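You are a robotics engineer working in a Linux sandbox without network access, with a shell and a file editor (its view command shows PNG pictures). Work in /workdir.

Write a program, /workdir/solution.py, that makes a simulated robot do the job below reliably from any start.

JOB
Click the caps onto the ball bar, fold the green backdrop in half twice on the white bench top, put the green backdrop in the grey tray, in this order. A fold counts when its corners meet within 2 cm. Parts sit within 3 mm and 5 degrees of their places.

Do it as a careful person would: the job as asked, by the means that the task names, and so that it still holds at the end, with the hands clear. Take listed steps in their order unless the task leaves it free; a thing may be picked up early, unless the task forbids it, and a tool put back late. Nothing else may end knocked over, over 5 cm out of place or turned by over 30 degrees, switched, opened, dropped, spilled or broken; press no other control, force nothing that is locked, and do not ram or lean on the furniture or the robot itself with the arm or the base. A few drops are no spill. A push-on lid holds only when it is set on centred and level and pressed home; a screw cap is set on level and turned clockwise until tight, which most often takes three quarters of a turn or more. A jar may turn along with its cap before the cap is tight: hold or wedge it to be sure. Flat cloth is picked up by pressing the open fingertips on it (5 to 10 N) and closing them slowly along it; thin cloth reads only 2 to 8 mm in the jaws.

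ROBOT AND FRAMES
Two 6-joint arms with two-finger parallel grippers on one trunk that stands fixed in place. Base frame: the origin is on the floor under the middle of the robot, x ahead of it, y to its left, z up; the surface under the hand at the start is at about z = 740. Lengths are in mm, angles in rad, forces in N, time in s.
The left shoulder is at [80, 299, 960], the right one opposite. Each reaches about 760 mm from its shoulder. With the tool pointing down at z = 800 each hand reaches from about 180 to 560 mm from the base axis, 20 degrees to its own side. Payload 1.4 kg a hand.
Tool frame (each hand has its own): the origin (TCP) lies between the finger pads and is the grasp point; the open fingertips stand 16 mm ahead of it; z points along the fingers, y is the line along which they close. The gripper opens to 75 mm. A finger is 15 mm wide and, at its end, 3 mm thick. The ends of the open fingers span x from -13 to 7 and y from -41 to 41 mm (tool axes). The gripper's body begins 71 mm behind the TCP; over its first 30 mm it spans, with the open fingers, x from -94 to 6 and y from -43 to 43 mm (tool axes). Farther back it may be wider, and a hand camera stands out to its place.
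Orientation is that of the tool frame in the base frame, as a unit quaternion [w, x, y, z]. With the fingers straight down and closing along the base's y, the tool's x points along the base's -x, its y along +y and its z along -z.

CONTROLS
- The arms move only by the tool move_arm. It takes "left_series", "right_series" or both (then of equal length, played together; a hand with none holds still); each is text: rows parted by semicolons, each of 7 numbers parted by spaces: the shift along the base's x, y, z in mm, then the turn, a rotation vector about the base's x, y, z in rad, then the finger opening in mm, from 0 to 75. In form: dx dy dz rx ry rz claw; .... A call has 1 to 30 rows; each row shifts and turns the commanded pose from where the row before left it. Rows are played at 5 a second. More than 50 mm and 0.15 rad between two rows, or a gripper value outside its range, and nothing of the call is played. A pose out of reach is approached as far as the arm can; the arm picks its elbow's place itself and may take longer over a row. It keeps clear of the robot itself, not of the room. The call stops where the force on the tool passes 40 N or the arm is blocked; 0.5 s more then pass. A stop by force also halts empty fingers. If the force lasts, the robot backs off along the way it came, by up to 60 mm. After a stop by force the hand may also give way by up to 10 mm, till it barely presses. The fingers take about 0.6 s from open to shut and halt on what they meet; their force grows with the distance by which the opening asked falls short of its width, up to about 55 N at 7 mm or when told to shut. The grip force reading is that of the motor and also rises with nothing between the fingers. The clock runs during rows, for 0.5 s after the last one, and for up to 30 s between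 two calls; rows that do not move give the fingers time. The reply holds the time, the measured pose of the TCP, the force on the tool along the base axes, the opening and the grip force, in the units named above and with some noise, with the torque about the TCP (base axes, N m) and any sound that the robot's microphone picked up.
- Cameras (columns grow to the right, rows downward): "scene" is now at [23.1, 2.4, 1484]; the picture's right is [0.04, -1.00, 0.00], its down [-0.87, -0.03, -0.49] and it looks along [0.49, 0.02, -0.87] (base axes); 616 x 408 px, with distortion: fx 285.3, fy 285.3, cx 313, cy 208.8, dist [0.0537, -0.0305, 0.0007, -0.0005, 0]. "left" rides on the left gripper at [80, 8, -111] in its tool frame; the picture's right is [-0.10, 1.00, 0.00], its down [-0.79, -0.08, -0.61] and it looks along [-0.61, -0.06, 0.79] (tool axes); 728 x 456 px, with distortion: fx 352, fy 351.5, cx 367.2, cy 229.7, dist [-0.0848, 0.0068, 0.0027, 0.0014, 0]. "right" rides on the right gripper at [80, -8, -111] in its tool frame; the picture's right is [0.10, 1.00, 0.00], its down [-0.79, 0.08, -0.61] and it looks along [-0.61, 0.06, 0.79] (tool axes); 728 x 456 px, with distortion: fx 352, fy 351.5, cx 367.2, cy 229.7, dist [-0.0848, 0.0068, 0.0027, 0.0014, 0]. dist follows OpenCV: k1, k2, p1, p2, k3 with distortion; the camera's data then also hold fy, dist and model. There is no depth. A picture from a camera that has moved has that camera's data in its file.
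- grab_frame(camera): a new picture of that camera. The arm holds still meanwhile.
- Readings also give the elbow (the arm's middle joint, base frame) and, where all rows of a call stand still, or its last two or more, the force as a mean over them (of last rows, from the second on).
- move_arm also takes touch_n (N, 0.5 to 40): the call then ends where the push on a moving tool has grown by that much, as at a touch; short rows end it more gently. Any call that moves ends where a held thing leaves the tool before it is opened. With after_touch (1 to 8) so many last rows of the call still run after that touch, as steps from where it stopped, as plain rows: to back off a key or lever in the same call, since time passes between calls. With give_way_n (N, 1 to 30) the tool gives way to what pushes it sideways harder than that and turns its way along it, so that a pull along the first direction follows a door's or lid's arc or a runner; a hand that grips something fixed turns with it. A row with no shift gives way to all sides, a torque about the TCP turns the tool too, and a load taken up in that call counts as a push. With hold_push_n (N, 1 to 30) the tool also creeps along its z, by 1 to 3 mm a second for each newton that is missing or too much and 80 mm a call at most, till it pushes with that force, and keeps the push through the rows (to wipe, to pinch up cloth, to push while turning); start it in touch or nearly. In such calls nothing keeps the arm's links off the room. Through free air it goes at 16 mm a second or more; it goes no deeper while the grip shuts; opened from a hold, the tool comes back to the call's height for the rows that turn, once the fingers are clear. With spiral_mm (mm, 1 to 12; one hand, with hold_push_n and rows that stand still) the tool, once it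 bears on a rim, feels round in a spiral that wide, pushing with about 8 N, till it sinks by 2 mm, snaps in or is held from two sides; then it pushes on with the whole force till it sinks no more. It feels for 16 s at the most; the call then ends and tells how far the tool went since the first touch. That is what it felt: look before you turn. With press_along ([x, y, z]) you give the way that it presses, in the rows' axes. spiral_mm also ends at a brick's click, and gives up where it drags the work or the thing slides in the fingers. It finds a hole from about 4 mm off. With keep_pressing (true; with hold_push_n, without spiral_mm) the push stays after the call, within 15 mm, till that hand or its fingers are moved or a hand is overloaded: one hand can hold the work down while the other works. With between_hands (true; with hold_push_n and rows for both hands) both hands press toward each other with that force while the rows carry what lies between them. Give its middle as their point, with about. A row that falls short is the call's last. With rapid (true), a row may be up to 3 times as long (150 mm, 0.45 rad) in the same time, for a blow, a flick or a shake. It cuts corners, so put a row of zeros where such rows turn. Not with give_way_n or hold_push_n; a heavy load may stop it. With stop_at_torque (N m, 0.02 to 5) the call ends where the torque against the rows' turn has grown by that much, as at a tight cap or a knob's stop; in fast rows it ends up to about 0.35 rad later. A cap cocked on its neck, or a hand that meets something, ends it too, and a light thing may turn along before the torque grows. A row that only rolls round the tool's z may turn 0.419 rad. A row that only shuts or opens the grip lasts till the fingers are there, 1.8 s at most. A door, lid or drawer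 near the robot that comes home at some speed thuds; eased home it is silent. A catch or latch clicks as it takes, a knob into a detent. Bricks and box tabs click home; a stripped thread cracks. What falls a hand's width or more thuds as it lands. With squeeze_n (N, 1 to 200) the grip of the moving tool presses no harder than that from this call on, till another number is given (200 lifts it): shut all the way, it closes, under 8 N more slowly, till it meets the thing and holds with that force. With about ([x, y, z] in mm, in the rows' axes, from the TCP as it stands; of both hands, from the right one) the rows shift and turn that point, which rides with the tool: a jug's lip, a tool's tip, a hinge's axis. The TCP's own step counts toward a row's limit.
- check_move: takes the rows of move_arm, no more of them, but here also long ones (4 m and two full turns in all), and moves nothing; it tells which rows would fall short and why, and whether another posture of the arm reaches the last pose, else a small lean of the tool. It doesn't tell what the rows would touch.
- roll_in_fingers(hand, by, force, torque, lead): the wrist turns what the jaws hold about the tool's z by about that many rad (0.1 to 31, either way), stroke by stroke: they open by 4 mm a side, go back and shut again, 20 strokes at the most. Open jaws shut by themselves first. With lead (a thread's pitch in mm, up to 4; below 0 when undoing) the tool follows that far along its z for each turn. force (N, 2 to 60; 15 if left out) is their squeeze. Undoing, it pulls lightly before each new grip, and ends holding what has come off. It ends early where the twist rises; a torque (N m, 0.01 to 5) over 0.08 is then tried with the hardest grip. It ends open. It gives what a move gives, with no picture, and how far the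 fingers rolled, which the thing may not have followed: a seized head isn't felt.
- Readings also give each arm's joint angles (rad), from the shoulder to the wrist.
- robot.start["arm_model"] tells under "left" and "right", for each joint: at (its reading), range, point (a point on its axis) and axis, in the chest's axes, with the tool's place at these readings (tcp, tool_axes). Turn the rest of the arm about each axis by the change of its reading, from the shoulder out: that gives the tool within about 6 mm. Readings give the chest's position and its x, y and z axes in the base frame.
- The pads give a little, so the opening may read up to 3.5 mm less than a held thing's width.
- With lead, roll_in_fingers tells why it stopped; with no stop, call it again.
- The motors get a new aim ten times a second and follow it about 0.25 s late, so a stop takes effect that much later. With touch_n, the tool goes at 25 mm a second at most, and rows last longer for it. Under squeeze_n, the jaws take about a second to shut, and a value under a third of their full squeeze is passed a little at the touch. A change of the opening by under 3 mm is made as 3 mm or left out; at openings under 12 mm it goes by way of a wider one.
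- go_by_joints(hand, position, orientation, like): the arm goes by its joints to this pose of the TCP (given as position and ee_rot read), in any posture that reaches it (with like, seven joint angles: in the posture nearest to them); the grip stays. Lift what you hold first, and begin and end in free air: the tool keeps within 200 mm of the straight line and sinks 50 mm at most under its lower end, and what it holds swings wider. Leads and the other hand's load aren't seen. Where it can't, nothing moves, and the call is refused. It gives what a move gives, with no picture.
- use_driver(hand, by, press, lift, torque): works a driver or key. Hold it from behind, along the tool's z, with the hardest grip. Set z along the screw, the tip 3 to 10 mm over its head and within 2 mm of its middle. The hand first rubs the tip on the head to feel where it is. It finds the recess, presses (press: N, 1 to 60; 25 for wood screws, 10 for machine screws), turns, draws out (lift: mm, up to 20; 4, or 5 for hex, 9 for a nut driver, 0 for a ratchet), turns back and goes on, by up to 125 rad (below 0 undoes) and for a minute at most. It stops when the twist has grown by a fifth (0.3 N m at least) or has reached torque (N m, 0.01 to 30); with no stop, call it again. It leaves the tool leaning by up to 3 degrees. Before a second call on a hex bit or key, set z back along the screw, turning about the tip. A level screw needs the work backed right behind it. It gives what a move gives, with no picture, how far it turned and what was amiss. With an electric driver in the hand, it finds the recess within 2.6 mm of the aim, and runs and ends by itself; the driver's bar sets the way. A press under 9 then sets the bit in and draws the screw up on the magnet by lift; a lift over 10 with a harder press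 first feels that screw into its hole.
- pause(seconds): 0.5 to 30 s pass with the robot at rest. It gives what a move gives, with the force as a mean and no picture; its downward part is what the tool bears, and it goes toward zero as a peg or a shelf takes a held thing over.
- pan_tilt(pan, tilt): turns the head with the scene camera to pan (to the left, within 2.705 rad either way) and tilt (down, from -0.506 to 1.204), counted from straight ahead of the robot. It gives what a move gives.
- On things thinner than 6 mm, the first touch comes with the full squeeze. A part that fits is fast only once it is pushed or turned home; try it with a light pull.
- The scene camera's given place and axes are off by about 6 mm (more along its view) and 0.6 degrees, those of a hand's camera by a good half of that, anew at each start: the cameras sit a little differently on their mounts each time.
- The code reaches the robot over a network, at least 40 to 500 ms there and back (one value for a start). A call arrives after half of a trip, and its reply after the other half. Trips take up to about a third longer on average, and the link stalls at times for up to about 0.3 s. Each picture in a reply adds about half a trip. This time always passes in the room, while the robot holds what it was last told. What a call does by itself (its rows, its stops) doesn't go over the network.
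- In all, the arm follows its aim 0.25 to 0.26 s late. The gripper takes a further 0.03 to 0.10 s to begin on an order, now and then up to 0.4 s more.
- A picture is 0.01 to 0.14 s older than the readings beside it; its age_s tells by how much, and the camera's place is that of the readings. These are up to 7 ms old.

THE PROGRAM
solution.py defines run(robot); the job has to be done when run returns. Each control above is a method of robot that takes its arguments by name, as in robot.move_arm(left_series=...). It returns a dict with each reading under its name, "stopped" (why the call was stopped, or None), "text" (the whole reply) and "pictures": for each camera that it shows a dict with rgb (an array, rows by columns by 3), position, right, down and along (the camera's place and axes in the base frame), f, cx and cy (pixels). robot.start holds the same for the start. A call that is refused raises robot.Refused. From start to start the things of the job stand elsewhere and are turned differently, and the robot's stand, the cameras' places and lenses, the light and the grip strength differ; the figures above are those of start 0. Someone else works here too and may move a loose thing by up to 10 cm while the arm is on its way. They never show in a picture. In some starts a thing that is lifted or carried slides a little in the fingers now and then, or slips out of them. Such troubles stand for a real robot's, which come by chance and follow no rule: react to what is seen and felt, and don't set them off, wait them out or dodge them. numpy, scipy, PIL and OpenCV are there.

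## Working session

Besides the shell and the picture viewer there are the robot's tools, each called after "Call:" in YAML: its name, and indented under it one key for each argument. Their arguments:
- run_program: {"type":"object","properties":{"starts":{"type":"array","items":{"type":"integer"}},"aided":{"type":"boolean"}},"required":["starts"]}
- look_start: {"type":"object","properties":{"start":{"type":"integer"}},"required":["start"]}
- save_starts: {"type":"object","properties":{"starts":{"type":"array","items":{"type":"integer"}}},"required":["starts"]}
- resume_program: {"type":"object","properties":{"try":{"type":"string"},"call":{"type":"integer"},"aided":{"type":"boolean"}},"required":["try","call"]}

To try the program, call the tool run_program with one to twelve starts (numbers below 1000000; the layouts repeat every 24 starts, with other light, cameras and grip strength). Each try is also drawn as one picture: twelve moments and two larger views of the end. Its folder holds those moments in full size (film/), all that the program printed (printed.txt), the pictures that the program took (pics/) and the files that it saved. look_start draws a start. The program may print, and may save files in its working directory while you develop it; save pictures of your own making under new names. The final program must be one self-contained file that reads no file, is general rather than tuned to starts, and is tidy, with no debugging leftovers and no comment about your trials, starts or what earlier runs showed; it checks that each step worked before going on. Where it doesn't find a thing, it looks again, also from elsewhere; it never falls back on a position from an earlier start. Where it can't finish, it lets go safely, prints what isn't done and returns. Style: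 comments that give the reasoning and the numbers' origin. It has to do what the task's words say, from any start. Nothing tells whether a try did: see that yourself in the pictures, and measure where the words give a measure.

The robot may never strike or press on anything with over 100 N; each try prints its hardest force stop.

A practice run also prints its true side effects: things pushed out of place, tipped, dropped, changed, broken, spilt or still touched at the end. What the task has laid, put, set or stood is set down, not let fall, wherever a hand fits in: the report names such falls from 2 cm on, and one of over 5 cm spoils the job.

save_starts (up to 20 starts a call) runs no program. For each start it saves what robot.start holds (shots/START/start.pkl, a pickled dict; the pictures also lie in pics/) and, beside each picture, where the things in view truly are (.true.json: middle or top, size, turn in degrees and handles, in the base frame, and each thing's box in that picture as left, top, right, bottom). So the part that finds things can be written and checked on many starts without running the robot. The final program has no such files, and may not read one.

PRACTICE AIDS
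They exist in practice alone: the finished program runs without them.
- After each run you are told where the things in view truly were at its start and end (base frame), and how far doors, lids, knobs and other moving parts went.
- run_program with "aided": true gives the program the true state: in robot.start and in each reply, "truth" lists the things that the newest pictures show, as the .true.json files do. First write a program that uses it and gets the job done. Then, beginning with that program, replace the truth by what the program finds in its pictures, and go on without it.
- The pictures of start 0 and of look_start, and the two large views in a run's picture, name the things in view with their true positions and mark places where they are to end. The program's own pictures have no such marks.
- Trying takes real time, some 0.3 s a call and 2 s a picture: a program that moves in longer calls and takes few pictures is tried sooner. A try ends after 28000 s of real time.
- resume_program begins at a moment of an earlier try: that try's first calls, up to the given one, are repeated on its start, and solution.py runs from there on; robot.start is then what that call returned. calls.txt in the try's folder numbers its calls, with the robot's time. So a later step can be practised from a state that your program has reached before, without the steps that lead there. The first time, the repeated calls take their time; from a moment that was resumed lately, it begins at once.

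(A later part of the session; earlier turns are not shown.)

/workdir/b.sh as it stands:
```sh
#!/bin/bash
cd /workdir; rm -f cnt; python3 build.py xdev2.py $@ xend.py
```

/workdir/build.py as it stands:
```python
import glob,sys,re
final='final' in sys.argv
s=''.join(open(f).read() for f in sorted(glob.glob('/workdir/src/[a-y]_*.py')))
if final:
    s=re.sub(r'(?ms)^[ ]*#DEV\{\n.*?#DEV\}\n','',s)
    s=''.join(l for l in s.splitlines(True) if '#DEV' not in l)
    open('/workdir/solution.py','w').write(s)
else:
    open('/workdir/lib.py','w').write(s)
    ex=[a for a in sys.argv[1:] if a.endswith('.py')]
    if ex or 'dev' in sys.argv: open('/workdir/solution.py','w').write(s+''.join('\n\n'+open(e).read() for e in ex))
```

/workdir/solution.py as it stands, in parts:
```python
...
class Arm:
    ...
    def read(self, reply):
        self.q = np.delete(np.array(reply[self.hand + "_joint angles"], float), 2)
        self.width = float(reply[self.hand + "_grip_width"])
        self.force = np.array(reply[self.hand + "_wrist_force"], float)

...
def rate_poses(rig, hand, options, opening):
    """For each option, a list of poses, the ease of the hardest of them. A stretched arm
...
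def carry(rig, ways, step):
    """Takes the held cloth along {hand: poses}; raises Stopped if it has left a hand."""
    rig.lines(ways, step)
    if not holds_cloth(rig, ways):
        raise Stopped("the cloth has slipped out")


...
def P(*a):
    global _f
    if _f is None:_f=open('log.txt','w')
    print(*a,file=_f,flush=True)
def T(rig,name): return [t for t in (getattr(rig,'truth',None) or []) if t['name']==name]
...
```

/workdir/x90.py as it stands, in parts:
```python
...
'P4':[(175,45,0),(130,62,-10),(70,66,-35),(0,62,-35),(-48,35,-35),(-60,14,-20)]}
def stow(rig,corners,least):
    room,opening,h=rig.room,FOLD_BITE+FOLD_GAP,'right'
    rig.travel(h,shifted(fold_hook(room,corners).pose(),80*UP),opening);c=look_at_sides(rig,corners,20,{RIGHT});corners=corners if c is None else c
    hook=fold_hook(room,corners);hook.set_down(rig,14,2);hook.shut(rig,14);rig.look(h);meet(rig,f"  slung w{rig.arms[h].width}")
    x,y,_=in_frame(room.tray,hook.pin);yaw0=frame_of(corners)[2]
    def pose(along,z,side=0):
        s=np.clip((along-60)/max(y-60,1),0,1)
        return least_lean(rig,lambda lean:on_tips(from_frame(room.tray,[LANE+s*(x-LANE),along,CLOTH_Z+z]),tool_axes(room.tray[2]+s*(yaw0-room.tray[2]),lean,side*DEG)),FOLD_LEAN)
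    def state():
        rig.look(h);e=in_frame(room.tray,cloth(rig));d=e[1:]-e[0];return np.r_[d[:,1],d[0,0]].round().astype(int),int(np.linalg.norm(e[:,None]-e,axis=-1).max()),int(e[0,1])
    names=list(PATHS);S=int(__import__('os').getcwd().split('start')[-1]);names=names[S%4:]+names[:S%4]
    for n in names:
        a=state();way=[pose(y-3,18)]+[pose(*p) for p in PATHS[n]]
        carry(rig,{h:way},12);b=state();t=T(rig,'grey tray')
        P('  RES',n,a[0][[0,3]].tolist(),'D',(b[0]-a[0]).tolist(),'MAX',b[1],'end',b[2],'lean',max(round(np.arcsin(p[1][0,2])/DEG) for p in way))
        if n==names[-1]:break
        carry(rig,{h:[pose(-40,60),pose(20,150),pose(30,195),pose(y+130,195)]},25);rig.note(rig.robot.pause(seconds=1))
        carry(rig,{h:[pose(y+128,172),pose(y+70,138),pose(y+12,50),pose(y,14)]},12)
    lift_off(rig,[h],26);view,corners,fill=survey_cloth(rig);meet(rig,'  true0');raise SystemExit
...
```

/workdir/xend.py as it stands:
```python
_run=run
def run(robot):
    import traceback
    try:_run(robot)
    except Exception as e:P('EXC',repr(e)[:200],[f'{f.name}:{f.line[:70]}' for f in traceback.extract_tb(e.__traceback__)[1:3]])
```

Call:
run_program:
  starts: [84,85,86,87,88,89,90,91,92,93,94,95]
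  aided: true

```text
start 84: the program ran to its end; ended at 369 s after 195 calls; force stops 0; side effects: none; picture: runs/206_start84/film.png
truly, at the start (base frame, mm): sphere cap middle [311.0, 491.0, 759.0], turned -34.0 degrees; sphere cap middle [412.0, 504.0, 759.0], turned -173.0 degrees; sphere cap middle [715.0, 315.0, 759.0], turned 50.0 degrees; sphere cap middle [403.0, 431.0, 759.0], turned -46.0 degrees; green backdrop middle [441.0, 65.0, 741.0], its own corners [[277.0, 244.0, 741.0], [300.0, -135.0, 741.0], [607.0, -114.0, 741.0], [581.0, 263.0, 742.0]], 99% lying open; white bench top top [548.0, -245.0, 740.0], turned -90.0 degrees; tray top [549.0, -313.0, 744.0], turned -99.0 degrees; ball bar middle [433.0, 340.0, 771.0], turned -90.0 degrees
truly, at the end (base frame, mm): sphere cap middle [311.0, 491.0, 759.0], turned -34.0 degrees; sphere cap middle [412.0, 504.0, 759.0], turned -173.0 degrees; sphere cap middle [715.0, 315.0, 759.0], turned 50.0 degrees; sphere cap middle [403.0, 431.0, 759.0], turned -46.0 degrees; green backdrop middle [527.0, -319.0, 749.0], its own corners [[608.0, -234.0, 745.0], [621.0, -251.0, 751.0], [619.0, -239.0, 749.0], [607.0, -236.0, 747.0]], 26% lying open; white bench top top [548.0, -245.0, 740.0], turned -90.0 degrees; tray top [549.0, -313.0, 744.0], turned -99.0 degrees; ball bar middle [433.0, 340.0, 771.0], turned -90.0 degrees; hexagon post middle [401.0, -496.0, 776.0], turned -90.0 degrees; hexagon post middle [459.0, -496.0, 776.0], turned -90.0 degrees; grey tray middle [549.0, -313.0, 752.0], turned -99.0 degrees; hexagon post middle [517.0, -496.0, 776.0], turned -90.0 degrees

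start 85: the program ran to its end; ended at 424 s after 215 calls; force stops 0; side effects: none; picture: runs/206_start85/film.png
truly, at the start (base frame, mm): sphere cap middle [421.0, 440.0, 759.0], turned 102.0 degrees; sphere cap middle [780.0, 318.0, 759.0], turned 35.0 degrees; sphere cap middle [340.0, 428.0, 759.0], turned 155.0 degrees; sphere cap middle [630.0, 377.0, 759.0], turned 15.0 degrees; green backdrop middle [499.0, 43.0, 741.0], its own corners [[338.0, 225.0, 741.0], [354.0, -154.0, 741.0], [662.0, -140.0, 741.0], [642.0, 238.0, 742.0]], 99% lying open; white bench top top [598.0, -295.0, 740.0], turned -90.0 degrees; tray top [487.0, -348.0, 744.0], turned -90.0 degrees; ball bar middle [483.0, 290.0, 771.0], turned -90.0 degrees
truly, at the end (base frame, mm): sphere cap middle [465.0, 351.0, 759.0], turned -150.0 degrees; sphere cap middle [780.0, 318.0, 759.0], turned 35.0 degrees; sphere cap middle [340.0, 428.0, 759.0], turned 155.0 degrees; sphere cap middle [630.0, 377.0, 759.0], turned 15.0 degrees; green backdrop middle [464.0, -351.0, 749.0], its own corners [[525.0, -246.0, 745.0], [538.0, -264.0, 751.0], [529.0, -249.0, 750.0], [522.0, -250.0, 748.0]], 26% lying open; white bench top top [598.0, -295.0, 740.0], turned -90.0 degrees; tray top [487.0, -348.0, 744.0], turned -90.0 degrees; ball bar middle [483.0, 290.0, 771.0], turned -90.0 degrees; grey tray middle [487.0, -348.0, 752.0], turned -90.0 degrees

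start 86: the program ran to its end; ended at 403 s after 227 calls; force stops 0; side effects: none; picture: runs/206_start86/film.png
truly, at the start (base frame, mm): sphere cap middle [348.0, 418.0, 759.0], turned 40.0 degrees; sphere cap middle [507.0, 416.0, 759.0], turned -142.0 degrees; sphere cap middle [647.0, 445.0, 759.0], turned -14.0 degrees; sphere cap middle [434.0, 502.0, 759.0], turned 154.0 degrees; green backdrop middle [552.0, 63.0, 741.0], its own corners [[372.0, 226.0, 741.0], [430.0, -149.0, 741.0], [734.0, -100.0, 741.0], [673.0, 273.0, 742.0]], 99% lying open; white bench top top [598.0, -245.0, 740.0], turned -90.0 degrees; tray top [507.0, -312.0, 744.0], turned -95.0 degrees; ball bar middle [483.0, 340.0, 771.0], turned -90.0 degrees
truly, at the end (base frame, mm): sphere cap middle [348.0, 418.0, 759.0], turned 40.0 degrees; sphere cap middle [507.0, 416.0, 759.0], turned -142.0 degrees; sphere cap middle [647.0, 445.0, 759.0], turned -14.0 degrees; sphere cap middle [434.0, 502.0, 759.0], turned 154.0 degrees; green backdrop middle [476.0, -313.0, 749.0], its own corners [[558.0, -214.0, 745.0], [541.0, -235.0, 752.0], [541.0, -224.0, 750.0], [557.0, -219.0, 749.0]], 27% lying open; white bench top top [598.0, -245.0, 740.0], turned -90.0 degrees; tray top [507.0, -312.0, 744.0], turned -95.0 degrees; ball bar middle [483.0, 340.0, 771.0], turned -90.0 degrees; grey tray middle [507.0, -312.0, 752.0], turned -95.0 degrees; hexagon post middle [451.0, -496.0, 776.0], turned -90.0 degrees; hexagon post middle [509.0, -496.0, 776.0], turned -90.0 degrees

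start 87: the program ran to its end; ended at 394 s after 205 calls; force stops 0; side effects: none; picture: runs/206_start87/film.png
truly, at the start (base frame, mm): sphere cap middle [350.0, 372.0, 759.0], turned -45.0 degrees; sphere cap middle [578.0, 387.0, 759.0], turned 165.0 degrees; sphere cap middle [447.0, 442.0, 759.0], turned 16.0 degrees; sphere cap middle [781.0, 329.0, 759.0], turned -118.0 degrees; green backdrop middle [533.0, 34.0, 741.0], its own corners [[368.0, 212.0, 741.0], [393.0, -166.0, 741.0], [700.0, -145.0, 741.0], [672.0, 233.0, 742.0]], 99% lying open; white bench top top [598.0, -295.0, 740.0], turned -90.0 degrees; tray top [506.0, -340.0, 744.0], turned -98.0 degrees; ball bar middle [483.0, 290.0, 771.0], turned -90.0 degrees
truly, at the end (base frame, mm): sphere cap middle [350.0, 372.0, 759.0], turned -45.0 degrees; sphere cap middle [578.0, 387.0, 759.0], turned 165.0 degrees; sphere cap middle [447.0, 442.0, 759.0], turned 16.0 degrees; sphere cap middle [781.0, 329.0, 759.0], turned -118.0 degrees; green backdrop middle [488.0, -329.0, 749.0], its own corners [[572.0, -245.0, 745.0], [582.0, -266.0, 752.0], [579.0, -251.0, 749.0], [573.0, -250.0, 747.0]], 25% lying open; white bench top top [598.0, -295.0, 740.0], turned -90.0 degrees; tray top [506.0, -340.0, 744.0], turned -98.0 degrees; ball bar middle [483.0, 290.0, 771.0], turned -90.0 degrees; grey tray middle [506.0, -340.0, 752.0], turned -98.0 degrees

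start 88: the program ran to its end; ended at 352 s after 197 calls; force stops 0; side effects: none; picture: runs/206_start88/film.png
truly, at the start (base frame, mm): sphere cap middle [461.0, 491.0, 759.0], turned -159.0 degrees; sphere cap middle [387.0, 483.0, 759.0], turned 9.0 degrees; sphere cap middle [443.0, 409.0, 759.0], turned 5.0 degrees; sphere cap middle [593.0, 415.0, 759.0], turned 107.0 degrees; green backdrop middle [504.0, 84.0, 741.0], its own corners [[342.0, 265.0, 741.0], [361.0, -114.0, 741.0], [668.0, -97.0, 741.0], [646.0, 281.0, 742.0]], 99% lying open; white bench top top [598.0, -245.0, 740.0], turned -90.0 degrees; tray top [548.0, -310.0, 744.0], turned -82.0 degrees; ball bar middle [483.0, 340.0, 771.0], turned -90.0 degrees
truly, at the end (base frame, mm): sphere cap middle [461.0, 491.0, 759.0], turned -159.0 degrees; sphere cap middle [387.0, 483.0, 759.0], turned 9.0 degrees; sphere cap middle [443.0, 409.0, 759.0], turned 5.0 degrees; sphere cap middle [593.0, 415.0, 759.0], turned 107.0 degrees; green backdrop middle [531.0, -331.0, 749.0], its own corners [[591.0, -227.0, 745.0], [572.0, -222.0, 750.0], [570.0, -221.0, 749.0], [588.0, -229.0, 750.0]], 26% lying open; white bench top top [598.0, -245.0, 740.0], turned -90.0 degrees; tray top [548.0, -310.0, 744.0], turned -82.0 degrees; ball bar middle [483.0, 340.0, 771.0], turned -90.0 degrees; hexagon post middle [451.0, -496.0, 776.0], turned -90.0 degrees; grey tray middle [548.0, -310.0, 752.0], turned -82.0 degrees; hexagon post middle [509.0, -496.0, 776.0], turned -90.0 degrees

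start 89: the program ran to its end; ended at 416 s after 216 calls; force stops 0; side effects: none; picture: runs/206_start89/film.png
truly, at the start (base frame, mm): sphere cap middle [508.0, 433.0, 759.0], turned -56.0 degrees; sphere cap middle [333.0, 426.0, 759.0], turned -16.0 degrees; sphere cap middle [365.0, 503.0, 759.0], turned -76.0 degrees; sphere cap middle [437.0, 438.0, 759.0], turned -80.0 degrees; green backdrop middle [439.0, 61.0, 741.0], its own corners [[267.0, 233.0, 741.0], [306.0, -145.0, 741.0], [612.0, -111.0, 741.0], [570.0, 265.0, 742.0]], 99% lying open; white bench top top [498.0, -245.0, 740.0], turned -90.0 degrees; tray top [390.0, -287.0, 744.0], turned -96.0 degrees; ball bar middle [383.0, 340.0, 771.0], turned -90.0 degrees; grey tray middle [390.0, -287.0, 752.0], turned -96.0 degrees
truly, at the end (base frame, mm): sphere cap middle [508.0, 433.0, 759.0], turned -56.0 degrees; sphere cap middle [333.0, 426.0, 759.0], turned -16.0 degrees; sphere cap middle [365.0, 503.0, 759.0], turned -76.0 degrees; sphere cap middle [437.0, 438.0, 759.0], turned -80.0 degrees; green backdrop middle [369.0, -277.0, 749.0], its own corners [[442.0, -187.0, 745.0], [462.0, -210.0, 751.0], [459.0, -196.0, 749.0], [447.0, -193.0, 746.0]], 26% lying open; white bench top top [498.0, -245.0, 740.0], turned -90.0 degrees; tray top [390.0, -287.0, 744.0], turned -96.0 degrees; ball bar middle [383.0, 340.0, 771.0], turned -90.0 degrees; grey tray middle [390.0, -287.0, 752.0], turned -96.0 degrees; hexagon post middle [409.0, -496.0, 776.0], turned -90.0 degrees; hexagon post middle [351.0, -496.0, 776.0], turned -90.0 degrees; hexagon post middle [467.0, -496.0, 776.0], turned -90.0 degrees; hexagon post middle [525.0, -496.0, 776.0], turned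 -90.0 degrees

start 90: the program ran to its end; ended at 391 s after 213 calls; force stops 0; side effects: none; picture: runs/206_start90/film.png
truly, at the start (base frame, mm): sphere cap middle [361.0, 476.0, 759.0], turned -163.0 degrees; sphere cap middle [566.0, 517.0, 759.0], turned -25.0 degrees; sphere cap middle [460.0, 465.0, 759.0], turned -28.0 degrees; sphere cap middle [412.0, 550.0, 759.0], turned -141.0 degrees; green backdrop middle [544.0, 105.0, 741.0], its own corners [[374.0, 279.0, 741.0], [409.0, -99.0, 741.0], [715.0, -69.0, 741.0], [677.0, 307.0, 742.0]], 99% lying open; white bench top top [598.0, -195.0, 740.0], turned -90.0 degrees; tray top [554.0, -236.0, 744.0], turned -95.0 degrees; ball bar middle [483.0, 390.0, 771.0], turned -90.0 degrees
truly, at the end (base frame, mm): sphere cap middle [361.0, 476.0, 759.0], turned -163.0 degrees; sphere cap middle [566.0, 517.0, 759.0], turned -25.0 degrees; sphere cap middle [460.0, 465.0, 759.0], turned -28.0 degrees; sphere cap middle [412.0, 550.0, 759.0], turned -141.0 degrees; green backdrop middle [536.0, -229.0, 750.0], its own corners [[583.0, -128.0, 745.0], [631.0, -170.0, 747.0], [630.0, -156.0, 745.0], [605.0, -135.0, 745.0]], 25% lying open; white bench top top [598.0, -195.0, 740.0], turned -90.0 degrees; tray top [554.0, -236.0, 744.0], turned -95.0 degrees; hexagon post middle [451.0, -446.0, 776.0], turned -90.0 degrees; ball bar middle [483.0, 390.0, 771.0], turned -90.0 degrees; hexagon post middle [509.0, -446.0, 776.0], turned -90.0 degrees; hexagon post middle [451.0, -504.0, 776.0], turned -90.0 degrees; grey tray middle [554.0, -236.0, 752.0], turned -95.0 degrees; hexagon post middle [567.0, -446.0, 776.0], turned -90.0 degrees; hexagon post middle [509.0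, -504.0, 776.0], turned -90.0 degrees

start 91: the program ran to its end; ended at 360 s after 199 calls; force stops 0; side effects: none; picture: runs/206_start91/film.png
truly, at the start (base frame, mm): sphere cap middle [404.0, 438.0, 759.0], turned 81.0 degrees; sphere cap middle [676.0, 289.0, 759.0], turned -82.0 degrees; sphere cap middle [561.0, 446.0, 759.0], turned 6.0 degrees; sphere cap middle [535.0, 361.0, 759.0], turned -132.0 degrees; green backdrop middle [486.0, 23.0, 741.0], its own corners [[292.0, 169.0, 741.0], [384.0, -199.0, 741.0], [682.0, -123.0, 741.0], [587.0, 243.0, 742.0]], 99% lying open; white bench top top [548.0, -295.0, 740.0], turned -90.0 degrees; tray top [502.0, -354.0, 744.0], turned -78.0 degrees; ball bar middle [433.0, 290.0, 771.0], turned -90.0 degrees
truly, at the end (base frame, mm): sphere cap middle [404.0, 438.0, 759.0], turned 81.0 degrees; sphere cap middle [676.0, 289.0, 759.0], turned -82.0 degrees; sphere cap middle [561.0, 446.0, 759.0], turned 6.0 degrees; sphere cap middle [535.0, 361.0, 759.0], turned -132.0 degrees; green backdrop middle [478.0, -347.0, 749.0], its own corners [[522.0, -237.0, 745.0], [537.0, -253.0, 753.0], [526.0, -240.0, 752.0], [529.0, -243.0, 748.0]], 25% lying open; white bench top top [548.0, -295.0, 740.0], turned -90.0 degrees; tray top [502.0, -354.0, 744.0], turned -78.0 degrees; ball bar middle [433.0, 290.0, 771.0], turned -90.0 degrees; grey tray middle [502.0, -354.0, 752.0], turned -78.0 degrees

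start 92: the program ran to its end; ended at 457 s after 226 calls; force stops 0; side effects: none; picture: runs/206_start92/film.png
truly, at the start (base frame, mm): sphere cap middle [320.0, 382.0, 759.0], turned -110.0 degrees; sphere cap middle [403.0, 364.0, 759.0], turned -147.0 degrees; sphere cap middle [569.0, 369.0, 759.0], turned 33.0 degrees; sphere cap middle [496.0, 410.0, 759.0], turned -72.0 degrees; green backdrop middle [529.0, 22.0, 741.0], its own corners [[353.0, 189.0, 741.0], [402.0, -187.0, 741.0], [707.0, -145.0, 741.0], [654.0, 229.0, 742.0]], 99% lying open; white bench top top [548.0, -295.0, 740.0], turned -90.0 degrees; tray top [511.0, -373.0, 744.0], turned -92.0 degrees; ball bar middle [433.0, 290.0, 771.0], turned -90.0 degrees
truly, at the end (base frame, mm): sphere cap middle [320.0, 382.0, 759.0], turned -110.0 degrees; sphere cap middle [403.0, 364.0, 759.0], turned -147.0 degrees; sphere cap middle [569.0, 369.0, 759.0], turned 33.0 degrees; sphere cap middle [496.0, 410.0, 759.0], turned -72.0 degrees; green backdrop middle [488.0, -363.0, 749.0], its own corners [[560.0, -267.0, 745.0], [571.0, -295.0, 753.0], [568.0, -280.0, 749.0], [564.0, -271.0, 748.0]], 26% lying open; white bench top top [548.0, -295.0, 740.0], turned -90.0 degrees; tray top [511.0, -373.0, 744.0], turned -92.0 degrees; ball bar middle [433.0, 290.0, 771.0], turned -90.0 degrees; grey tray middle [511.0, -373.0, 752.0], turned -92.0 degrees

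start 93: the program ran to its end; ended at 380 s after 206 calls; force stops 0; side effects: none; picture: runs/206_start93/film.png
truly, at the start (base frame, mm): sphere cap middle [370.0, 455.0, 759.0], turned -120.0 degrees; sphere cap middle [619.0, 414.0, 759.0], turned 10.0 degrees; sphere cap middle [451.0, 467.0, 759.0], turned 89.0 degrees; sphere cap middle [574.0, 498.0, 759.0], turned 10.0 degrees; green backdrop middle [548.0, 82.0, 741.0], its own corners [[397.0, 273.0, 741.0], [393.0, -107.0, 741.0], [701.0, -109.0, 741.0], [702.0, 269.0, 742.0]], 99% lying open; white bench top top [598.0, -245.0, 740.0], turned -90.0 degrees; tray top [559.0, -289.0, 744.0], turned -78.0 degrees; ball bar middle [483.0, 340.0, 771.0], turned -90.0 degrees
truly, at the end (base frame, mm): sphere cap middle [370.0, 455.0, 759.0], turned -120.0 degrees; sphere cap middle [619.0, 414.0, 759.0], turned 10.0 degrees; sphere cap middle [451.0, 467.0, 759.0], turned 89.0 degrees; sphere cap middle [574.0, 498.0, 759.0], turned 10.0 degrees; green backdrop middle [541.0, -291.0, 749.0], its own corners [[570.0, -179.0, 745.0], [603.0, -193.0, 748.0], [582.0, -181.0, 748.0], [578.0, -182.0, 747.0]], 26% lying open; white bench top top [598.0, -245.0, 740.0], turned -90.0 degrees; tray top [559.0, -289.0, 744.0], turned -78.0 degrees; ball bar middle [483.0, 340.0, 771.0], turned -90.0 degrees; hexagon post middle [451.0, -496.0, 776.0], turned -90.0 degrees; grey tray middle [559.0, -289.0, 752.0], turned -78.0 degrees; hexagon post middle [509.0, -496.0, 776.0], turned -90.0 degrees

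start 94: the program ran to its end; ended at 487 s after 237 calls; force stops 0; side effects: none; picture: runs/206_start94/film.png
truly, at the start (base frame, mm): sphere cap middle [537.0, 354.0, 759.0], turned -4.0 degrees; sphere cap middle [518.0, 468.0, 759.0], turned 0.0 degrees; sphere cap middle [398.0, 358.0, 759.0], turned -21.0 degrees; sphere cap middle [747.0, 352.0, 759.0], turned 144.0 degrees; green backdrop middle [540.0, 39.0, 741.0], its own corners [[379.0, 221.0, 741.0], [396.0, -159.0, 741.0], [703.0, -143.0, 741.0], [683.0, 235.0, 742.0]], 99% lying open; white bench top top [598.0, -295.0, 740.0], turned -90.0 degrees; tray top [598.0, -346.0, 744.0], turned -97.0 degrees; ball bar middle [483.0, 290.0, 771.0], turned -90.0 degrees
truly, at the end (base frame, mm): sphere cap middle [537.0, 354.0, 759.0], turned -4.0 degrees; sphere cap middle [518.0, 468.0, 759.0], turned 0.0 degrees; sphere cap middle [398.0, 358.0, 759.0], turned -21.0 degrees; sphere cap middle [747.0, 352.0, 759.0], turned 144.0 degrees; green backdrop middle [575.0, -343.0, 750.0], its own corners [[644.0, -257.0, 745.0], [672.0, -272.0, 745.0], [660.0, -249.0, 746.0], [642.0, -257.0, 747.0]], 27% lying open; white bench top top [598.0, -295.0, 740.0], turned -90.0 degrees; tray top [598.0, -346.0, 744.0], turned -97.0 degrees; ball bar middle [483.0, 290.0, 771.0], turned -90.0 degrees

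start 95: the program ran to its end; ended at 430 s after 222 calls; force stops 0; side effects: none; picture: runs/206_start95/film.png
truly, at the start (base frame, mm): sphere cap middle [336.0, 365.0, 759.0], turned 175.0 degrees; sphere cap middle [380.0, 443.0, 759.0], turned 52.0 degrees; sphere cap middle [415.0, 368.0, 759.0], turned -154.0 degrees; sphere cap middle [703.0, 337.0, 759.0], turned 179.0 degrees; green backdrop middle [485.0, 37.0, 741.0], its own corners [[307.0, 203.0, 741.0], [360.0, -173.0, 741.0], [665.0, -129.0, 741.0], [609.0, 245.0, 742.0]], 99% lying open; white bench top top [598.0, -295.0, 740.0], turned -90.0 degrees; tray top [508.0, -344.0, 744.0], turned -82.0 degrees; ball bar middle [483.0, 290.0, 771.0], turned -90.0 degrees
truly, at the end (base frame, mm): sphere cap middle [336.0, 365.0, 759.0], turned 175.0 degrees; sphere cap middle [380.0, 443.0, 759.0], turned 52.0 degrees; sphere cap middle [415.0, 368.0, 759.0], turned -154.0 degrees; sphere cap middle [703.0, 337.0, 759.0], turned 179.0 degrees; green backdrop middle [483.0, -340.0, 749.0], its own corners [[537.0, -233.0, 745.0], [548.0, -249.0, 752.0], [536.0, -235.0, 751.0], [539.0, -236.0, 748.0]], 25% lying open; white bench top top [598.0, -295.0, 740.0], turned -90.0 degrees; tray top [508.0, -344.0, 744.0], turned -82.0 degrees; ball bar middle [483.0, 290.0, 771.0], turned -90.0 degrees; grey tray middle [508.0, -344.0, 752.0], turned -82.0 degrees
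```

```bash
cd /workdir && for s in 84 85 86 87 88 89 90 91 92 93 94 95; do echo -n "$s: "; python3 sum.py 206 | grep "^$s:" | grep -oE "=[0-9]+/[0-9]+ \| b[0-9.]+ w[0-9.]+" | tr '\n' ' '; grep -E "RES" runs/206_start$s/log.txt | sed -E 's/ +RES //; s/, /,/g; s/ lean /L/; s/ MAX /=/; s/ end [0-9]+//; s/ D /D/' | tr '\n' ' '; echo; done; python3 sum.py 206 | grep -oE "^[0-9]+:|F1x[^ ]*|EXC.*|STOP.*" | tr '\n' ' '
```

```text
84: =13/20 | b53.5 w8.6 P1 [-5,10]D[-10,-5,-3,3]=21L5 P2 [-23,33]D[6,3,-1,-20]=22L5 P3 [-5,27]D[-18,-14,-9,-5]=32L7 P4 [-14,29]D[-1,-2,0,-13]=22L8 
85: =12/21 | b54.8 w9.1 P2 [1,-2]D[-13,-10,-3,1]=14L5 P3 [35,-3]D[-49,-26,-14,6]=15L5 P4 [17,9]D[-32,-29,-17,-1]=18L5 P1 [36,2]D[-55,-45,-17,11]=23L5 
86: =14/17 | b54.3 w7.3 P3 [-10,-7]D[-15,-13,-1,3]=27L5 P4 [-14,-3]D[-7,-7,3,-9]=25L5 P1 [-8,-11]D[-17,-16,3,1]=28L5 P2 [-9,-11]D[-14,-14,-4,-3]=28L5 
87: =11/17 | b55.4 w6.2 P4 [-6,4]D[-7,-2,-1,-1]=15L5 P1 [-5,27]D[-15,0,1,-14]=25L5 P2 [-10,8]D[-7,0,2,-1]=19L5 P3 [1,1]D[-21,-4,0,11]=23L5 
88: =8/18 | b54.2 w7.7 P1 [0,1]D[-7,-4,-3,1]=10L5 P2 [36,-13]D[-41,-26,-14,13]=7L5 P3 [39,-19]D[-45,-26,-9,18]=11L5 P4 [73,-29]D[-64,-56,-17,11]=22L9 
89: =8/18 | b54.0 w8.5 P2 [2,-1]D[-15,-6,-4,4]=15L5 P3 [33,16]D[-51,-38,-22,1]=25L5 P4 [20,27]D[-36,-33,-30,-11]=23L5 P1 [46,28]D[-67,-54,-26,-6]=31L5 
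90: =14/16 | b54.2 w6.0 P3 [-11,6]D[-18,-15,-2,9]=33L17 P4 [53,65]D[-90,-84,-16,-37]=46L23 P1 [31,75]D[-68,-63,0,-28]=60L7 P2 [5,78]D[-44,-35,15,-27]=63L9 
91: =12/17 | b53.9 w5.2 P4 [-9,3]D[4,2,1,1]=10L11 P1 [11,5]D[-21,-24,-8,-4]=13L5 P2 [-18,14]D[0,-2,0,-4]=22L5 P3 [0,10]D[-18,-19,-6,0]=22L5 
92: =12/16 | b53.4 w3.7 P1 [-10,3]D[-15,-9,0,2]=26L5 P2 [-25,22]D[-5,2,2,-4]=36L5 P3 [-29,26]D[0,5,3,-8]=35L5 P4 [-27,23]D[-2,2,-1,-12]=31L5 
93: =9/16 | b53.2 w9.0 P2 [-3,0]D[-10,-1,-3,4]=15L5 P3 [8,27]D[-26,-11,-6,-15]=22L5 P4 [4,29]D[-19,-22,-7,-13]=22L11 P1 [-30,34]D[9,-4,-10,-5]=35L5 
94: =17/20 | b54.0 w8.5 P3 [5,-1]D[-2,2,-1,2]=19L19 P4 [6,7]D[-3,3,-2,-3]=17L18 P1 [8,19]D[-16,-4,-5,0]=23L13 P2 [4,29]D[-16,-10,-6,1]=33L15 
95: =11/17 | b55.3 w9.3 P4 [5,-2]D[-6,-6,-2,0]=7L9 P1 [-6,30]D[-8,-10,-8,-22]=17L5 P2 [-1,14]D[-13,-10,-3,-11]=16L5 P3 [-12,15]D[-6,-4,-2,-7]=21L5 
84: F1x2[1,-2,2][1,2,1] 85: F1x2[-1,-3,2][1,3,1] 86: F1x3[0,-3,2][1,2,2] 87: F1x3[0,-3,2][0,2,1] 88: F1x2[1,-2,2][1,2,1] 89: F1x2[0,-1,2][2,3,1] 90: F1x2[1,-2,2][3,2,1] 91: F1x2[0,-3,2][0,2,2] 92: F1x2[0,-3,2][1,2,1] 93: F1x3[0,-3,2][2,2,1] 94: F1x2[1,-2,2][1,2,1] 95: F1x2[-1,-2,2][2,3,1] 
```

```bash
cd /workdir && python3 - <<'E'
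s=open('x90.py').read()
a=s.index('PATHS=');b=s.index('def stow')
s="def mk(t):return [(180,45,0),(140,60,t*.3),(85,66,t),(0,62,t),(-58,38,t),(-74,20,t),(-66,14,-5)]\nPATHS={'T35':mk(-35),'T50':mk(-50),'T65':mk(-65)}\n"+s[b:]
s=s.replace("names[S%4:]+names[:S%4]","names[S%3:]+names[:S%3]")
s=s.replace("        carry(rig,{h:way},12);b=state()","        if rate_poses(rig,h,[way],20)[0]<0:P('  RES',n,'infeasible',rate_poses(rig,h,[[p] for p in way],20).round().astype(int).tolist());way=[pose(y-3,18)]+[pose(*p) for p in mk(-25)]\n        carry(rig,{h:way[:-1]},12);m=state();carry(rig,{h:way[-1:]},12);b=state();n+=f'({m[0][0]})'\n        pass")
s=s.replace("if n==names[-1]:break","if n[:3]==names[-1]:break").replace("pass;t=T(rig,'grey tray')","pass")
open('x90.py','w').write(s)
E
./b.sh x90.py; python3 -c "import ast;ast.parse(open('solution.py').read())"
```

```text
(no output)
```

Call:
run_program:
  starts: [96,97,98,99,100,101,102,104,105,107,114,118]
  aided: true

```text
start 96: the program ran to its end; ended at 610 s after 330 calls; force stops 0; side effects: none; picture: runs/207_start96/film.png
truly, at the start (base frame, mm): sphere cap middle [653.0, 451.0, 759.0], turned -31.0 degrees; sphere cap middle [361.0, 394.0, 759.0], turned 169.0 degrees; sphere cap middle [281.0, 362.0, 759.0], turned -144.0 degrees; sphere cap middle [476.0, 379.0, 759.0], turned 149.0 degrees; green backdrop middle [440.0, 44.0, 741.0], its own corners [[278.0, 225.0, 741.0], [296.0, -154.0, 741.0], [604.0, -137.0, 741.0], [582.0, 241.0, 742.0]], 98% lying open; white bench top top [498.0, -295.0, 740.0], turned -90.0 degrees; tray top [412.0, -342.0, 744.0], turned -90.0 degrees; ball bar middle [383.0, 290.0, 771.0], turned -90.0 degrees
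truly, at the end (base frame, mm): sphere cap middle [653.0, 451.0, 759.0], turned -31.0 degrees; sphere cap middle [361.0, 394.0, 759.0], turned 169.0 degrees; sphere cap middle [281.0, 362.0, 759.0], turned -144.0 degrees; sphere cap middle [476.0, 379.0, 759.0], turned 149.0 degrees; green backdrop middle [396.0, -372.0, 749.0], its own corners [[494.0, -299.0, 745.0], [475.0, -281.0, 750.0], [477.0, -287.0, 748.0], [469.0, -291.0, 747.0]], 26% lying open; white bench top top [498.0, -295.0, 740.0], turned -90.0 degrees; tray top [412.0, -342.0, 744.0], turned -90.0 degrees; ball bar middle [383.0, 290.0, 771.0], turned -90.0 degrees; grey tray middle [412.0, -342.0, 752.0], turned -90.0 degrees

start 97: the program ran to its end; ended at 408 s after 237 calls; force stops 0; side effects: none; picture: runs/207_start97/film.png
truly, at the start (base frame, mm): sphere cap middle [388.0, 440.0, 759.0], turned -104.0 degrees; sphere cap middle [473.0, 442.0, 759.0], turned -176.0 degrees; sphere cap middle [641.0, 232.0, 759.0], turned 90.0 degrees; sphere cap middle [644.0, 425.0, 759.0], turned -149.0 degrees; green backdrop middle [479.0, 13.0, 741.0], its own corners [[302.0, 180.0, 741.0], [352.0, -196.0, 741.0], [657.0, -154.0, 741.0], [604.0, 221.0, 742.0]], 99% lying open; white bench top top [548.0, -295.0, 740.0], turned -90.0 degrees; tray top [464.0, -370.0, 744.0], turned -88.0 degrees; ball bar middle [433.0, 290.0, 771.0], turned -90.0 degrees
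truly, at the end (base frame, mm): sphere cap middle [388.0, 440.0, 759.0], turned -104.0 degrees; sphere cap middle [473.0, 442.0, 759.0], turned -176.0 degrees; sphere cap middle [641.0, 232.0, 759.0], turned 90.0 degrees; sphere cap middle [644.0, 425.0, 759.0], turned -149.0 degrees; green backdrop middle [439.0, -383.0, 749.0], its own corners [[499.0, -283.0, 745.0], [510.0, -296.0, 753.0], [504.0, -282.0, 750.0], [500.0, -286.0, 747.0]], 25% lying open; white bench top top [548.0, -295.0, 740.0], turned -90.0 degrees; tray top [464.0, -369.0, 744.0], turned -88.0 degrees; ball bar middle [433.0, 290.0, 771.0], turned -90.0 degrees; grey tray middle [464.0, -369.0, 752.0], turned -88.0 degrees

start 98: the program ran to its end; ended at 392 s after 198 calls; force stops 0; side effects: none; picture: runs/207_start98/film.png
truly, at the start (base frame, mm): sphere cap middle [546.0, 408.0, 759.0], turned -100.0 degrees; sphere cap middle [461.0, 503.0, 759.0], turned 75.0 degrees; sphere cap middle [641.0, 464.0, 759.0], turned -38.0 degrees; sphere cap middle [444.0, 432.0, 759.0], turned -157.0 degrees; green backdrop middle [492.0, 82.0, 741.0], its own corners [[313.0, 247.0, 741.0], [368.0, -129.0, 741.0], [673.0, -83.0, 741.0], [615.0, 291.0, 742.0]], 99% lying open; white bench top top [598.0, -245.0, 740.0], turned -90.0 degrees; tray top [565.0, -274.0, 744.0], turned -85.0 degrees; ball bar middle [483.0, 340.0, 771.0], turned -90.0 degrees
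truly, at the end (base frame, mm): sphere cap middle [546.0, 408.0, 759.0], turned -100.0 degrees; sphere cap middle [461.0, 503.0, 759.0], turned 75.0 degrees; sphere cap middle [641.0, 464.0, 759.0], turned -38.0 degrees; sphere cap middle [444.0, 432.0, 759.0], turned -157.0 degrees; green backdrop middle [556.0, -295.0, 749.0], its own corners [[621.0, -207.0, 745.0], [651.0, -224.0, 749.0], [649.0, -214.0, 748.0], [636.0, -218.0, 745.0]], 26% lying open; white bench top top [598.0, -245.0, 740.0], turned -90.0 degrees; tray top [565.0, -274.0, 744.0], turned -85.0 degrees; ball bar middle [483.0, 340.0, 771.0], turned -90.0 degrees; hexagon post middle [451.0, -496.0, 776.0], turned -90.0 degrees; grey tray middle [565.0, -274.0, 752.0], turned -85.0 degrees; hexagon post middle [509.0, -496.0, 776.0], turned -90.0 degrees

start 99: the program ran to its end; ended at 389 s after 212 calls; force stops 0; side effects: none; picture: runs/207_start99/film.png
truly, at the start (base frame, mm): sphere cap middle [516.0, 562.0, 759.0], turned -4.0 degrees; sphere cap middle [274.0, 516.0, 759.0], turned 90.0 degrees; sphere cap middle [376.0, 471.0, 759.0], turned 172.0 degrees; sphere cap middle [659.0, 474.0, 759.0], turned 48.0 degrees; green backdrop middle [440.0, 135.0, 741.0], its own corners [[278.0, 316.0, 741.0], [296.0, -63.0, 741.0], [604.0, -47.0, 741.0], [582.0, 331.0, 742.0]], 98% lying open; white bench top top [548.0, -195.0, 740.0], turned -90.0 degrees; tray top [536.0, -239.0, 744.0], turned -91.0 degrees; ball bar middle [433.0, 390.0, 771.0], turned -90.0 degrees; grey tray middle [536.0, -239.0, 752.0], turned -91.0 degrees
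truly, at the end (base frame, mm): sphere cap middle [516.0, 562.0, 759.0], turned -4.0 degrees; sphere cap middle [274.0, 516.0, 759.0], turned 90.0 degrees; sphere cap middle [376.0, 471.0, 759.0], turned 172.0 degrees; sphere cap middle [659.0, 474.0, 759.0], turned 48.0 degrees; green backdrop middle [511.0, -250.0, 751.0], its own corners [[534.0, -152.0, 752.0], [592.0, -178.0, 754.0], [586.0, -162.0, 745.0], [575.0, -152.0, 745.0]], 25% lying open; white bench top top [548.0, -195.0, 740.0], turned -90.0 degrees; tray top [536.0, -239.0, 744.0], turned -91.0 degrees; hexagon post middle [401.0, -446.0, 776.0], turned -90.0 degrees; hexagon post middle [459.0, -446.0, 776.0], turned -90.0 degrees; ball bar middle [433.0, 390.0, 771.0], turned -90.0 degrees; hexagon post middle [517.0, -446.0, 776.0], turned -90.0 degrees; hexagon post middle [401.0, -504.0, 776.0], turned -90.0 degrees; grey tray middle [536.0, -239.0, 752.0], turned -91.0 degrees; hexagon post middle [459.0, -504.0, 776.0], turned -90.0 degrees; hexagon post middle [575.0, -446.0, 776.0], turned -90.0 degrees

start 100: the program ran to its end; ended at 396 s after 229 calls; force stops 0; side effects: none; picture: runs/207_start100/film.png
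truly, at the start (base frame, mm): sphere cap middle [381.0, 436.0, 759.0], turned -113.0 degrees; sphere cap middle [459.0, 395.0, 759.0], turned 19.0 degrees; sphere cap middle [662.0, 305.0, 759.0], turned 58.0 degrees; sphere cap middle [773.0, 303.0, 759.0], turned 151.0 degrees; green backdrop middle [551.0, 37.0, 741.0], its own corners [[384.0, 213.0, 741.0], [413.0, -165.0, 741.0], [720.0, -139.0, 741.0], [687.0, 237.0, 742.0]], 99% lying open; white bench top top [598.0, -295.0, 740.0], turned -90.0 degrees; tray top [534.0, -341.0, 744.0], turned -90.0 degrees; ball bar middle [483.0, 290.0, 771.0], turned -90.0 degrees
truly, at the end (base frame, mm): sphere cap middle [381.0, 436.0, 759.0], turned -113.0 degrees; sphere cap middle [459.0, 395.0, 759.0], turned 19.0 degrees; sphere cap middle [662.0, 305.0, 759.0], turned 58.0 degrees; sphere cap middle [773.0, 303.0, 759.0], turned 151.0 degrees; green backdrop middle [509.0, -341.0, 749.0], its own corners [[580.0, -247.0, 745.0], [590.0, -261.0, 751.0], [584.0, -248.0, 750.0], [581.0, -250.0, 748.0]], 25% lying open; white bench top top [598.0, -295.0, 740.0], turned -90.0 degrees; tray top [534.0, -341.0, 744.0], turned -90.0 degrees; ball bar middle [483.0, 290.0, 771.0], turned -90.0 degrees; grey tray middle [534.0, -341.0, 752.0], turned -90.0 degrees

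start 101: the program ran to its end; ended at 435 s after 206 calls; force stops 0; side effects: none; picture: runs/207_start101/film.png
truly, at the start (base frame, mm): sphere cap middle [363.0, 367.0, 759.0], turned -75.0 degrees; sphere cap middle [568.0, 369.0, 759.0], turned -92.0 degrees; sphere cap middle [272.0, 385.0, 759.0], turned 87.0 degrees; sphere cap middle [395.0, 459.0, 759.0], turned -61.0 degrees; green backdrop middle [439.0, 30.0, 741.0], its own corners [[249.0, 182.0, 741.0], [330.0, -189.0, 741.0], [631.0, -122.0, 741.0], [546.0, 247.0, 742.0]], 99% lying open; white bench top top [498.0, -295.0, 740.0], turned -90.0 degrees; tray top [395.0, -358.0, 744.0], turned -84.0 degrees; ball bar middle [383.0, 290.0, 771.0], turned -90.0 degrees; grey tray middle [395.0, -358.0, 752.0], turned -84.0 degrees
truly, at the end (base frame, mm): sphere cap middle [363.0, 367.0, 759.0], turned -75.0 degrees; sphere cap middle [568.0, 369.0, 759.0], turned -92.0 degrees; sphere cap middle [272.0, 385.0, 759.0], turned 87.0 degrees; sphere cap middle [395.0, 459.0, 759.0], turned -61.0 degrees; green backdrop middle [384.0, -369.0, 752.0], its own corners [[461.0, -277.0, 745.0], [472.0, -303.0, 747.0], [458.0, -281.0, 748.0], [445.0, -278.0, 747.0]], 24% lying open; white bench top top [498.0, -295.0, 740.0], turned -90.0 degrees; tray top [395.0, -358.0, 744.0], turned -84.0 degrees; ball bar middle [383.0, 290.0, 771.0], turned -90.0 degrees; grey tray middle [395.0, -358.0, 752.0], turned -84.0 degrees

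start 102: the program ran to its end; ended at 360 s after 203 calls; force stops 1, the hardest at 40 N; side effects: none; picture: runs/207_start102/film.png
truly, at the start (base frame, mm): sphere cap middle [308.0, 458.0, 759.0], turned -95.0 degrees; sphere cap middle [675.0, 287.0, 759.0], turned 16.0 degrees; sphere cap middle [237.0, 379.0, 759.0], turned 15.0 degrees; sphere cap middle [537.0, 457.0, 759.0], turned 102.0 degrees; green backdrop middle [433.0, 23.0, 741.0], its own corners [[256.0, 190.0, 741.0], [307.0, -187.0, 741.0], [612.0, -144.0, 741.0], [558.0, 231.0, 742.0]], 99% lying open; white bench top top [498.0, -295.0, 740.0], turned -90.0 degrees; tray top [404.0, -333.0, 744.0], turned -86.0 degrees; ball bar middle [383.0, 290.0, 771.0], turned -90.0 degrees; grey tray middle [404.0, -333.0, 752.0], turned -86.0 degrees
truly, at the end (base frame, mm): sphere cap middle [308.0, 458.0, 759.0], turned -95.0 degrees; sphere cap middle [675.0, 287.0, 759.0], turned 16.0 degrees; sphere cap middle [237.0, 379.0, 759.0], turned 15.0 degrees; sphere cap middle [537.0, 457.0, 759.0], turned 102.0 degrees; green backdrop middle [395.0, -370.0, 750.0], its own corners [[463.0, -271.0, 745.0], [465.0, -287.0, 752.0], [462.0, -273.0, 751.0], [467.0, -278.0, 748.0]], 24% lying open; white bench top top [498.0, -295.0, 740.0], turned -90.0 degrees; tray top [404.0, -333.0, 744.0], turned -86.0 degrees; ball bar middle [383.0, 290.0, 771.0], turned -90.0 degrees; grey tray middle [404.0, -333.0, 752.0], turned -86.0 degrees

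start 104: the program ran to its end; ended at 458 s after 253 calls; force stops 0; side effects: none; picture: runs/207_start104/film.png
truly, at the start (base frame, mm): sphere cap middle [396.0, 356.0, 759.0], turned -61.0 degrees; sphere cap middle [517.0, 349.0, 759.0], turned 155.0 degrees; sphere cap middle [564.0, 278.0, 759.0], turned 156.0 degrees; sphere cap middle [723.0, 272.0, 759.0], turned 1.0 degrees; green backdrop middle [544.0, -51.0, 741.0], its own corners [[375.0, 124.0, 741.0], [408.0, -254.0, 741.0], [714.0, -226.0, 741.0], [679.0, 150.0, 742.0]], 99% lying open; white bench top top [648.0, -395.0, 740.0], turned -90.0 degrees; tray top [537.0, -461.0, 744.0], turned -85.0 degrees; ball bar middle [533.0, 190.0, 771.0], turned -90.0 degrees; red reject bin middle [110.0, 561.0, 1010.0], turned 0.0 degrees
truly, at the end (base frame, mm): sphere cap middle [396.0, 356.0, 759.0], turned -61.0 degrees; sphere cap middle [517.0, 349.0, 759.0], turned 155.0 degrees; sphere cap middle [564.0, 278.0, 759.0], turned 156.0 degrees; sphere cap middle [723.0, 272.0, 759.0], turned 1.0 degrees; green backdrop middle [516.0, -477.0, 750.0], its own corners [[575.0, -387.0, 745.0], [590.0, -385.0, 752.0], [587.0, -373.0, 750.0], [577.0, -388.0, 746.0]], 25% lying open; white bench top top [648.0, -395.0, 740.0], turned -90.0 degrees; tray top [537.0, -461.0, 744.0], turned -85.0 degrees; ball bar middle [533.0, 190.0, 771.0], turned -90.0 degrees; red reject bin middle [110.0, 561.0, 1010.0], turned 0.0 degrees

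start 105: the program ran to its end; ended at 371 s after 212 calls; force stops 0; side effects: none; picture: runs/207_start105/film.png
truly, at the start (base frame, mm): sphere cap middle [479.0, 462.0, 759.0], turned -106.0 degrees; sphere cap middle [410.0, 474.0, 759.0], turned -73.0 degrees; sphere cap middle [641.0, 430.0, 759.0], turned 80.0 degrees; sphere cap middle [327.0, 424.0, 759.0], turned 62.0 degrees; green backdrop middle [524.0, 84.0, 741.0], its own corners [[344.0, 247.0, 741.0], [402.0, -128.0, 741.0], [706.0, -79.0, 741.0], [645.0, 294.0, 742.0]], 99% lying open; white bench top top [548.0, -245.0, 740.0], turned -90.0 degrees; tray top [513.0, -323.0, 744.0], turned -87.0 degrees; ball bar middle [433.0, 340.0, 771.0], turned -90.0 degrees
truly, at the end (base frame, mm): sphere cap middle [479.0, 462.0, 759.0], turned -106.0 degrees; sphere cap middle [410.0, 474.0, 759.0], turned -73.0 degrees; sphere cap middle [641.0, 430.0, 759.0], turned 80.0 degrees; sphere cap middle [327.0, 424.0, 759.0], turned 62.0 degrees; green backdrop middle [489.0, -352.0, 752.0], its own corners [[542.0, -251.0, 745.0], [566.0, -268.0, 752.0], [562.0, -257.0, 750.0], [547.0, -255.0, 748.0]], 25% lying open; white bench top top [548.0, -245.0, 740.0], turned -90.0 degrees; tray top [513.0, -323.0, 744.0], turned -87.0 degrees; ball bar middle [433.0, 340.0, 771.0], turned -90.0 degrees; grey tray middle [513.0, -323.0, 752.0], turned -87.0 degrees; hexagon post middle [401.0, -496.0, 776.0], turned -90.0 degrees; hexagon post middle [459.0, -496.0, 776.0], turned -90.0 degrees; hexagon post middle [517.0, -496.0, 776.0], turned -90.0 degrees

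start 107: the program ran to its end; ended at 438 s after 217 calls; force stops 0; side effects: none; picture: runs/207_start107/film.png
truly, at the start (base frame, mm): sphere cap middle [506.0, 302.0, 765.0], turned -75.0 degrees; sphere cap middle [701.0, 381.0, 759.0], turned -8.0 degrees; sphere cap middle [517.0, 391.0, 759.0], turned 7.0 degrees; sphere cap middle [432.0, 317.0, 759.0], turned 64.0 degrees; green backdrop middle [582.0, -9.0, 741.0], its own corners [[406.0, 158.0, 741.0], [455.0, -218.0, 741.0], [760.0, -177.0, 741.0], [708.0, 198.0, 742.0]], 99% lying open; white bench top top [648.0, -345.0, 740.0], turned -90.0 degrees; tray top [524.0, -404.0, 744.0], turned -92.0 degrees; ball bar middle [533.0, 240.0, 771.0], turned -90.0 degrees
truly, at the end (base frame, mm): sphere cap middle [506.0, 302.0, 765.0], turned -75.0 degrees; sphere cap middle [701.0, 381.0, 759.0], turned -8.0 degrees; sphere cap middle [517.0, 391.0, 759.0], turned 7.0 degrees; sphere cap middle [432.0, 317.0, 759.0], turned 64.0 degrees; green backdrop middle [498.0, -441.0, 750.0], its own corners [[560.0, -344.0, 745.0], [563.0, -353.0, 752.0], [557.0, -338.0, 751.0], [564.0, -345.0, 748.0]], 24% lying open; white bench top top [648.0, -345.0, 740.0], turned -90.0 degrees; tray top [524.0, -404.0, 744.0], turned -92.0 degrees; ball bar middle [533.0, 240.0, 771.0], turned -90.0 degrees; grey tray middle [524.0, -404.0, 752.0], turned -92.0 degrees

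start 114: the program ran to its end; ended at 446 s after 256 calls; force stops 0; side effects: none; picture: runs/207_start114/film.png
truly, at the start (base frame, mm): sphere cap middle [361.0, 476.0, 759.0], turned -163.0 degrees; sphere cap middle [566.0, 517.0, 759.0], turned -25.0 degrees; sphere cap middle [460.0, 465.0, 759.0], turned -28.0 degrees; sphere cap middle [412.0, 550.0, 759.0], turned -141.0 degrees; green backdrop middle [544.0, 105.0, 741.0], its own corners [[374.0, 279.0, 741.0], [409.0, -99.0, 741.0], [715.0, -69.0, 741.0], [677.0, 307.0, 742.0]], 99% lying open; white bench top top [598.0, -195.0, 740.0], turned -90.0 degrees; tray top [554.0, -236.0, 744.0], turned -95.0 degrees; ball bar middle [483.0, 390.0, 771.0], turned -90.0 degrees
truly, at the end (base frame, mm): sphere cap middle [361.0, 476.0, 759.0], turned -163.0 degrees; sphere cap middle [566.0, 517.0, 759.0], turned -25.0 degrees; sphere cap middle [460.0, 465.0, 759.0], turned -28.0 degrees; sphere cap middle [412.0, 550.0, 759.0], turned -141.0 degrees; green backdrop middle [536.0, -243.0, 751.0], its own corners [[565.0, -144.0, 746.0], [628.0, -180.0, 750.0], [627.0, -169.0, 749.0], [616.0, -163.0, 746.0]], 25% lying open; white bench top top [598.0, -195.0, 740.0], turned -90.0 degrees; tray top [554.0, -236.0, 744.0], turned -95.0 degrees; hexagon post middle [451.0, -446.0, 776.0], turned -90.0 degrees; ball bar middle [483.0, 390.0, 771.0], turned -90.0 degrees; hexagon post middle [509.0, -446.0, 776.0], turned -90.0 degrees; hexagon post middle [451.0, -504.0, 776.0], turned -90.0 degrees; grey tray middle [554.0, -236.0, 752.0], turned -95.0 degrees; hexagon post middle [567.0, -446.0, 776.0], turned -90.0 degrees; hexagon post middle [509.0, -504.0, 776.0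], turned -90.0 degrees

start 118: the program ran to its end; ended at 401 s after 218 calls; force stops 0; side effects: none; picture: runs/207_start118/film.png
truly, at the start (base frame, mm): sphere cap middle [537.0, 354.0, 759.0], turned -4.0 degrees; sphere cap middle [519.0, 467.0, 759.0], turned 0.0 degrees; sphere cap middle [398.0, 358.0, 759.0], turned -22.0 degrees; sphere cap middle [747.0, 352.0, 759.0], turned 144.0 degrees; green backdrop middle [540.0, 39.0, 741.0], its own corners [[379.0, 221.0, 741.0], [396.0, -159.0, 741.0], [703.0, -143.0, 741.0], [683.0, 235.0, 742.0]], 99% lying open; white bench top top [598.0, -295.0, 740.0], turned -90.0 degrees; tray top [598.0, -346.0, 744.0], turned -97.0 degrees; ball bar middle [483.0, 290.0, 771.0], turned -90.0 degrees; red reject bin middle [60.0, 661.0, 1010.0], turned 0.0 degrees
truly, at the end (base frame, mm): sphere cap middle [537.0, 354.0, 759.0], turned -4.0 degrees; sphere cap middle [519.0, 467.0, 759.0], turned 0.0 degrees; sphere cap middle [398.0, 358.0, 759.0], turned -22.0 degrees; sphere cap middle [747.0, 352.0, 759.0], turned 144.0 degrees; green backdrop middle [581.0, -370.0, 750.0], its own corners [[668.0, -302.0, 745.0], [659.0, -282.0, 749.0], [659.0, -276.0, 747.0], [667.0, -299.0, 747.0]], 25% lying open; white bench top top [598.0, -295.0, 740.0], turned -90.0 degrees; tray top [598.0, -346.0, 744.0], turned -97.0 degrees; ball bar middle [483.0, 290.0, 771.0], turned -90.0 degrees
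```

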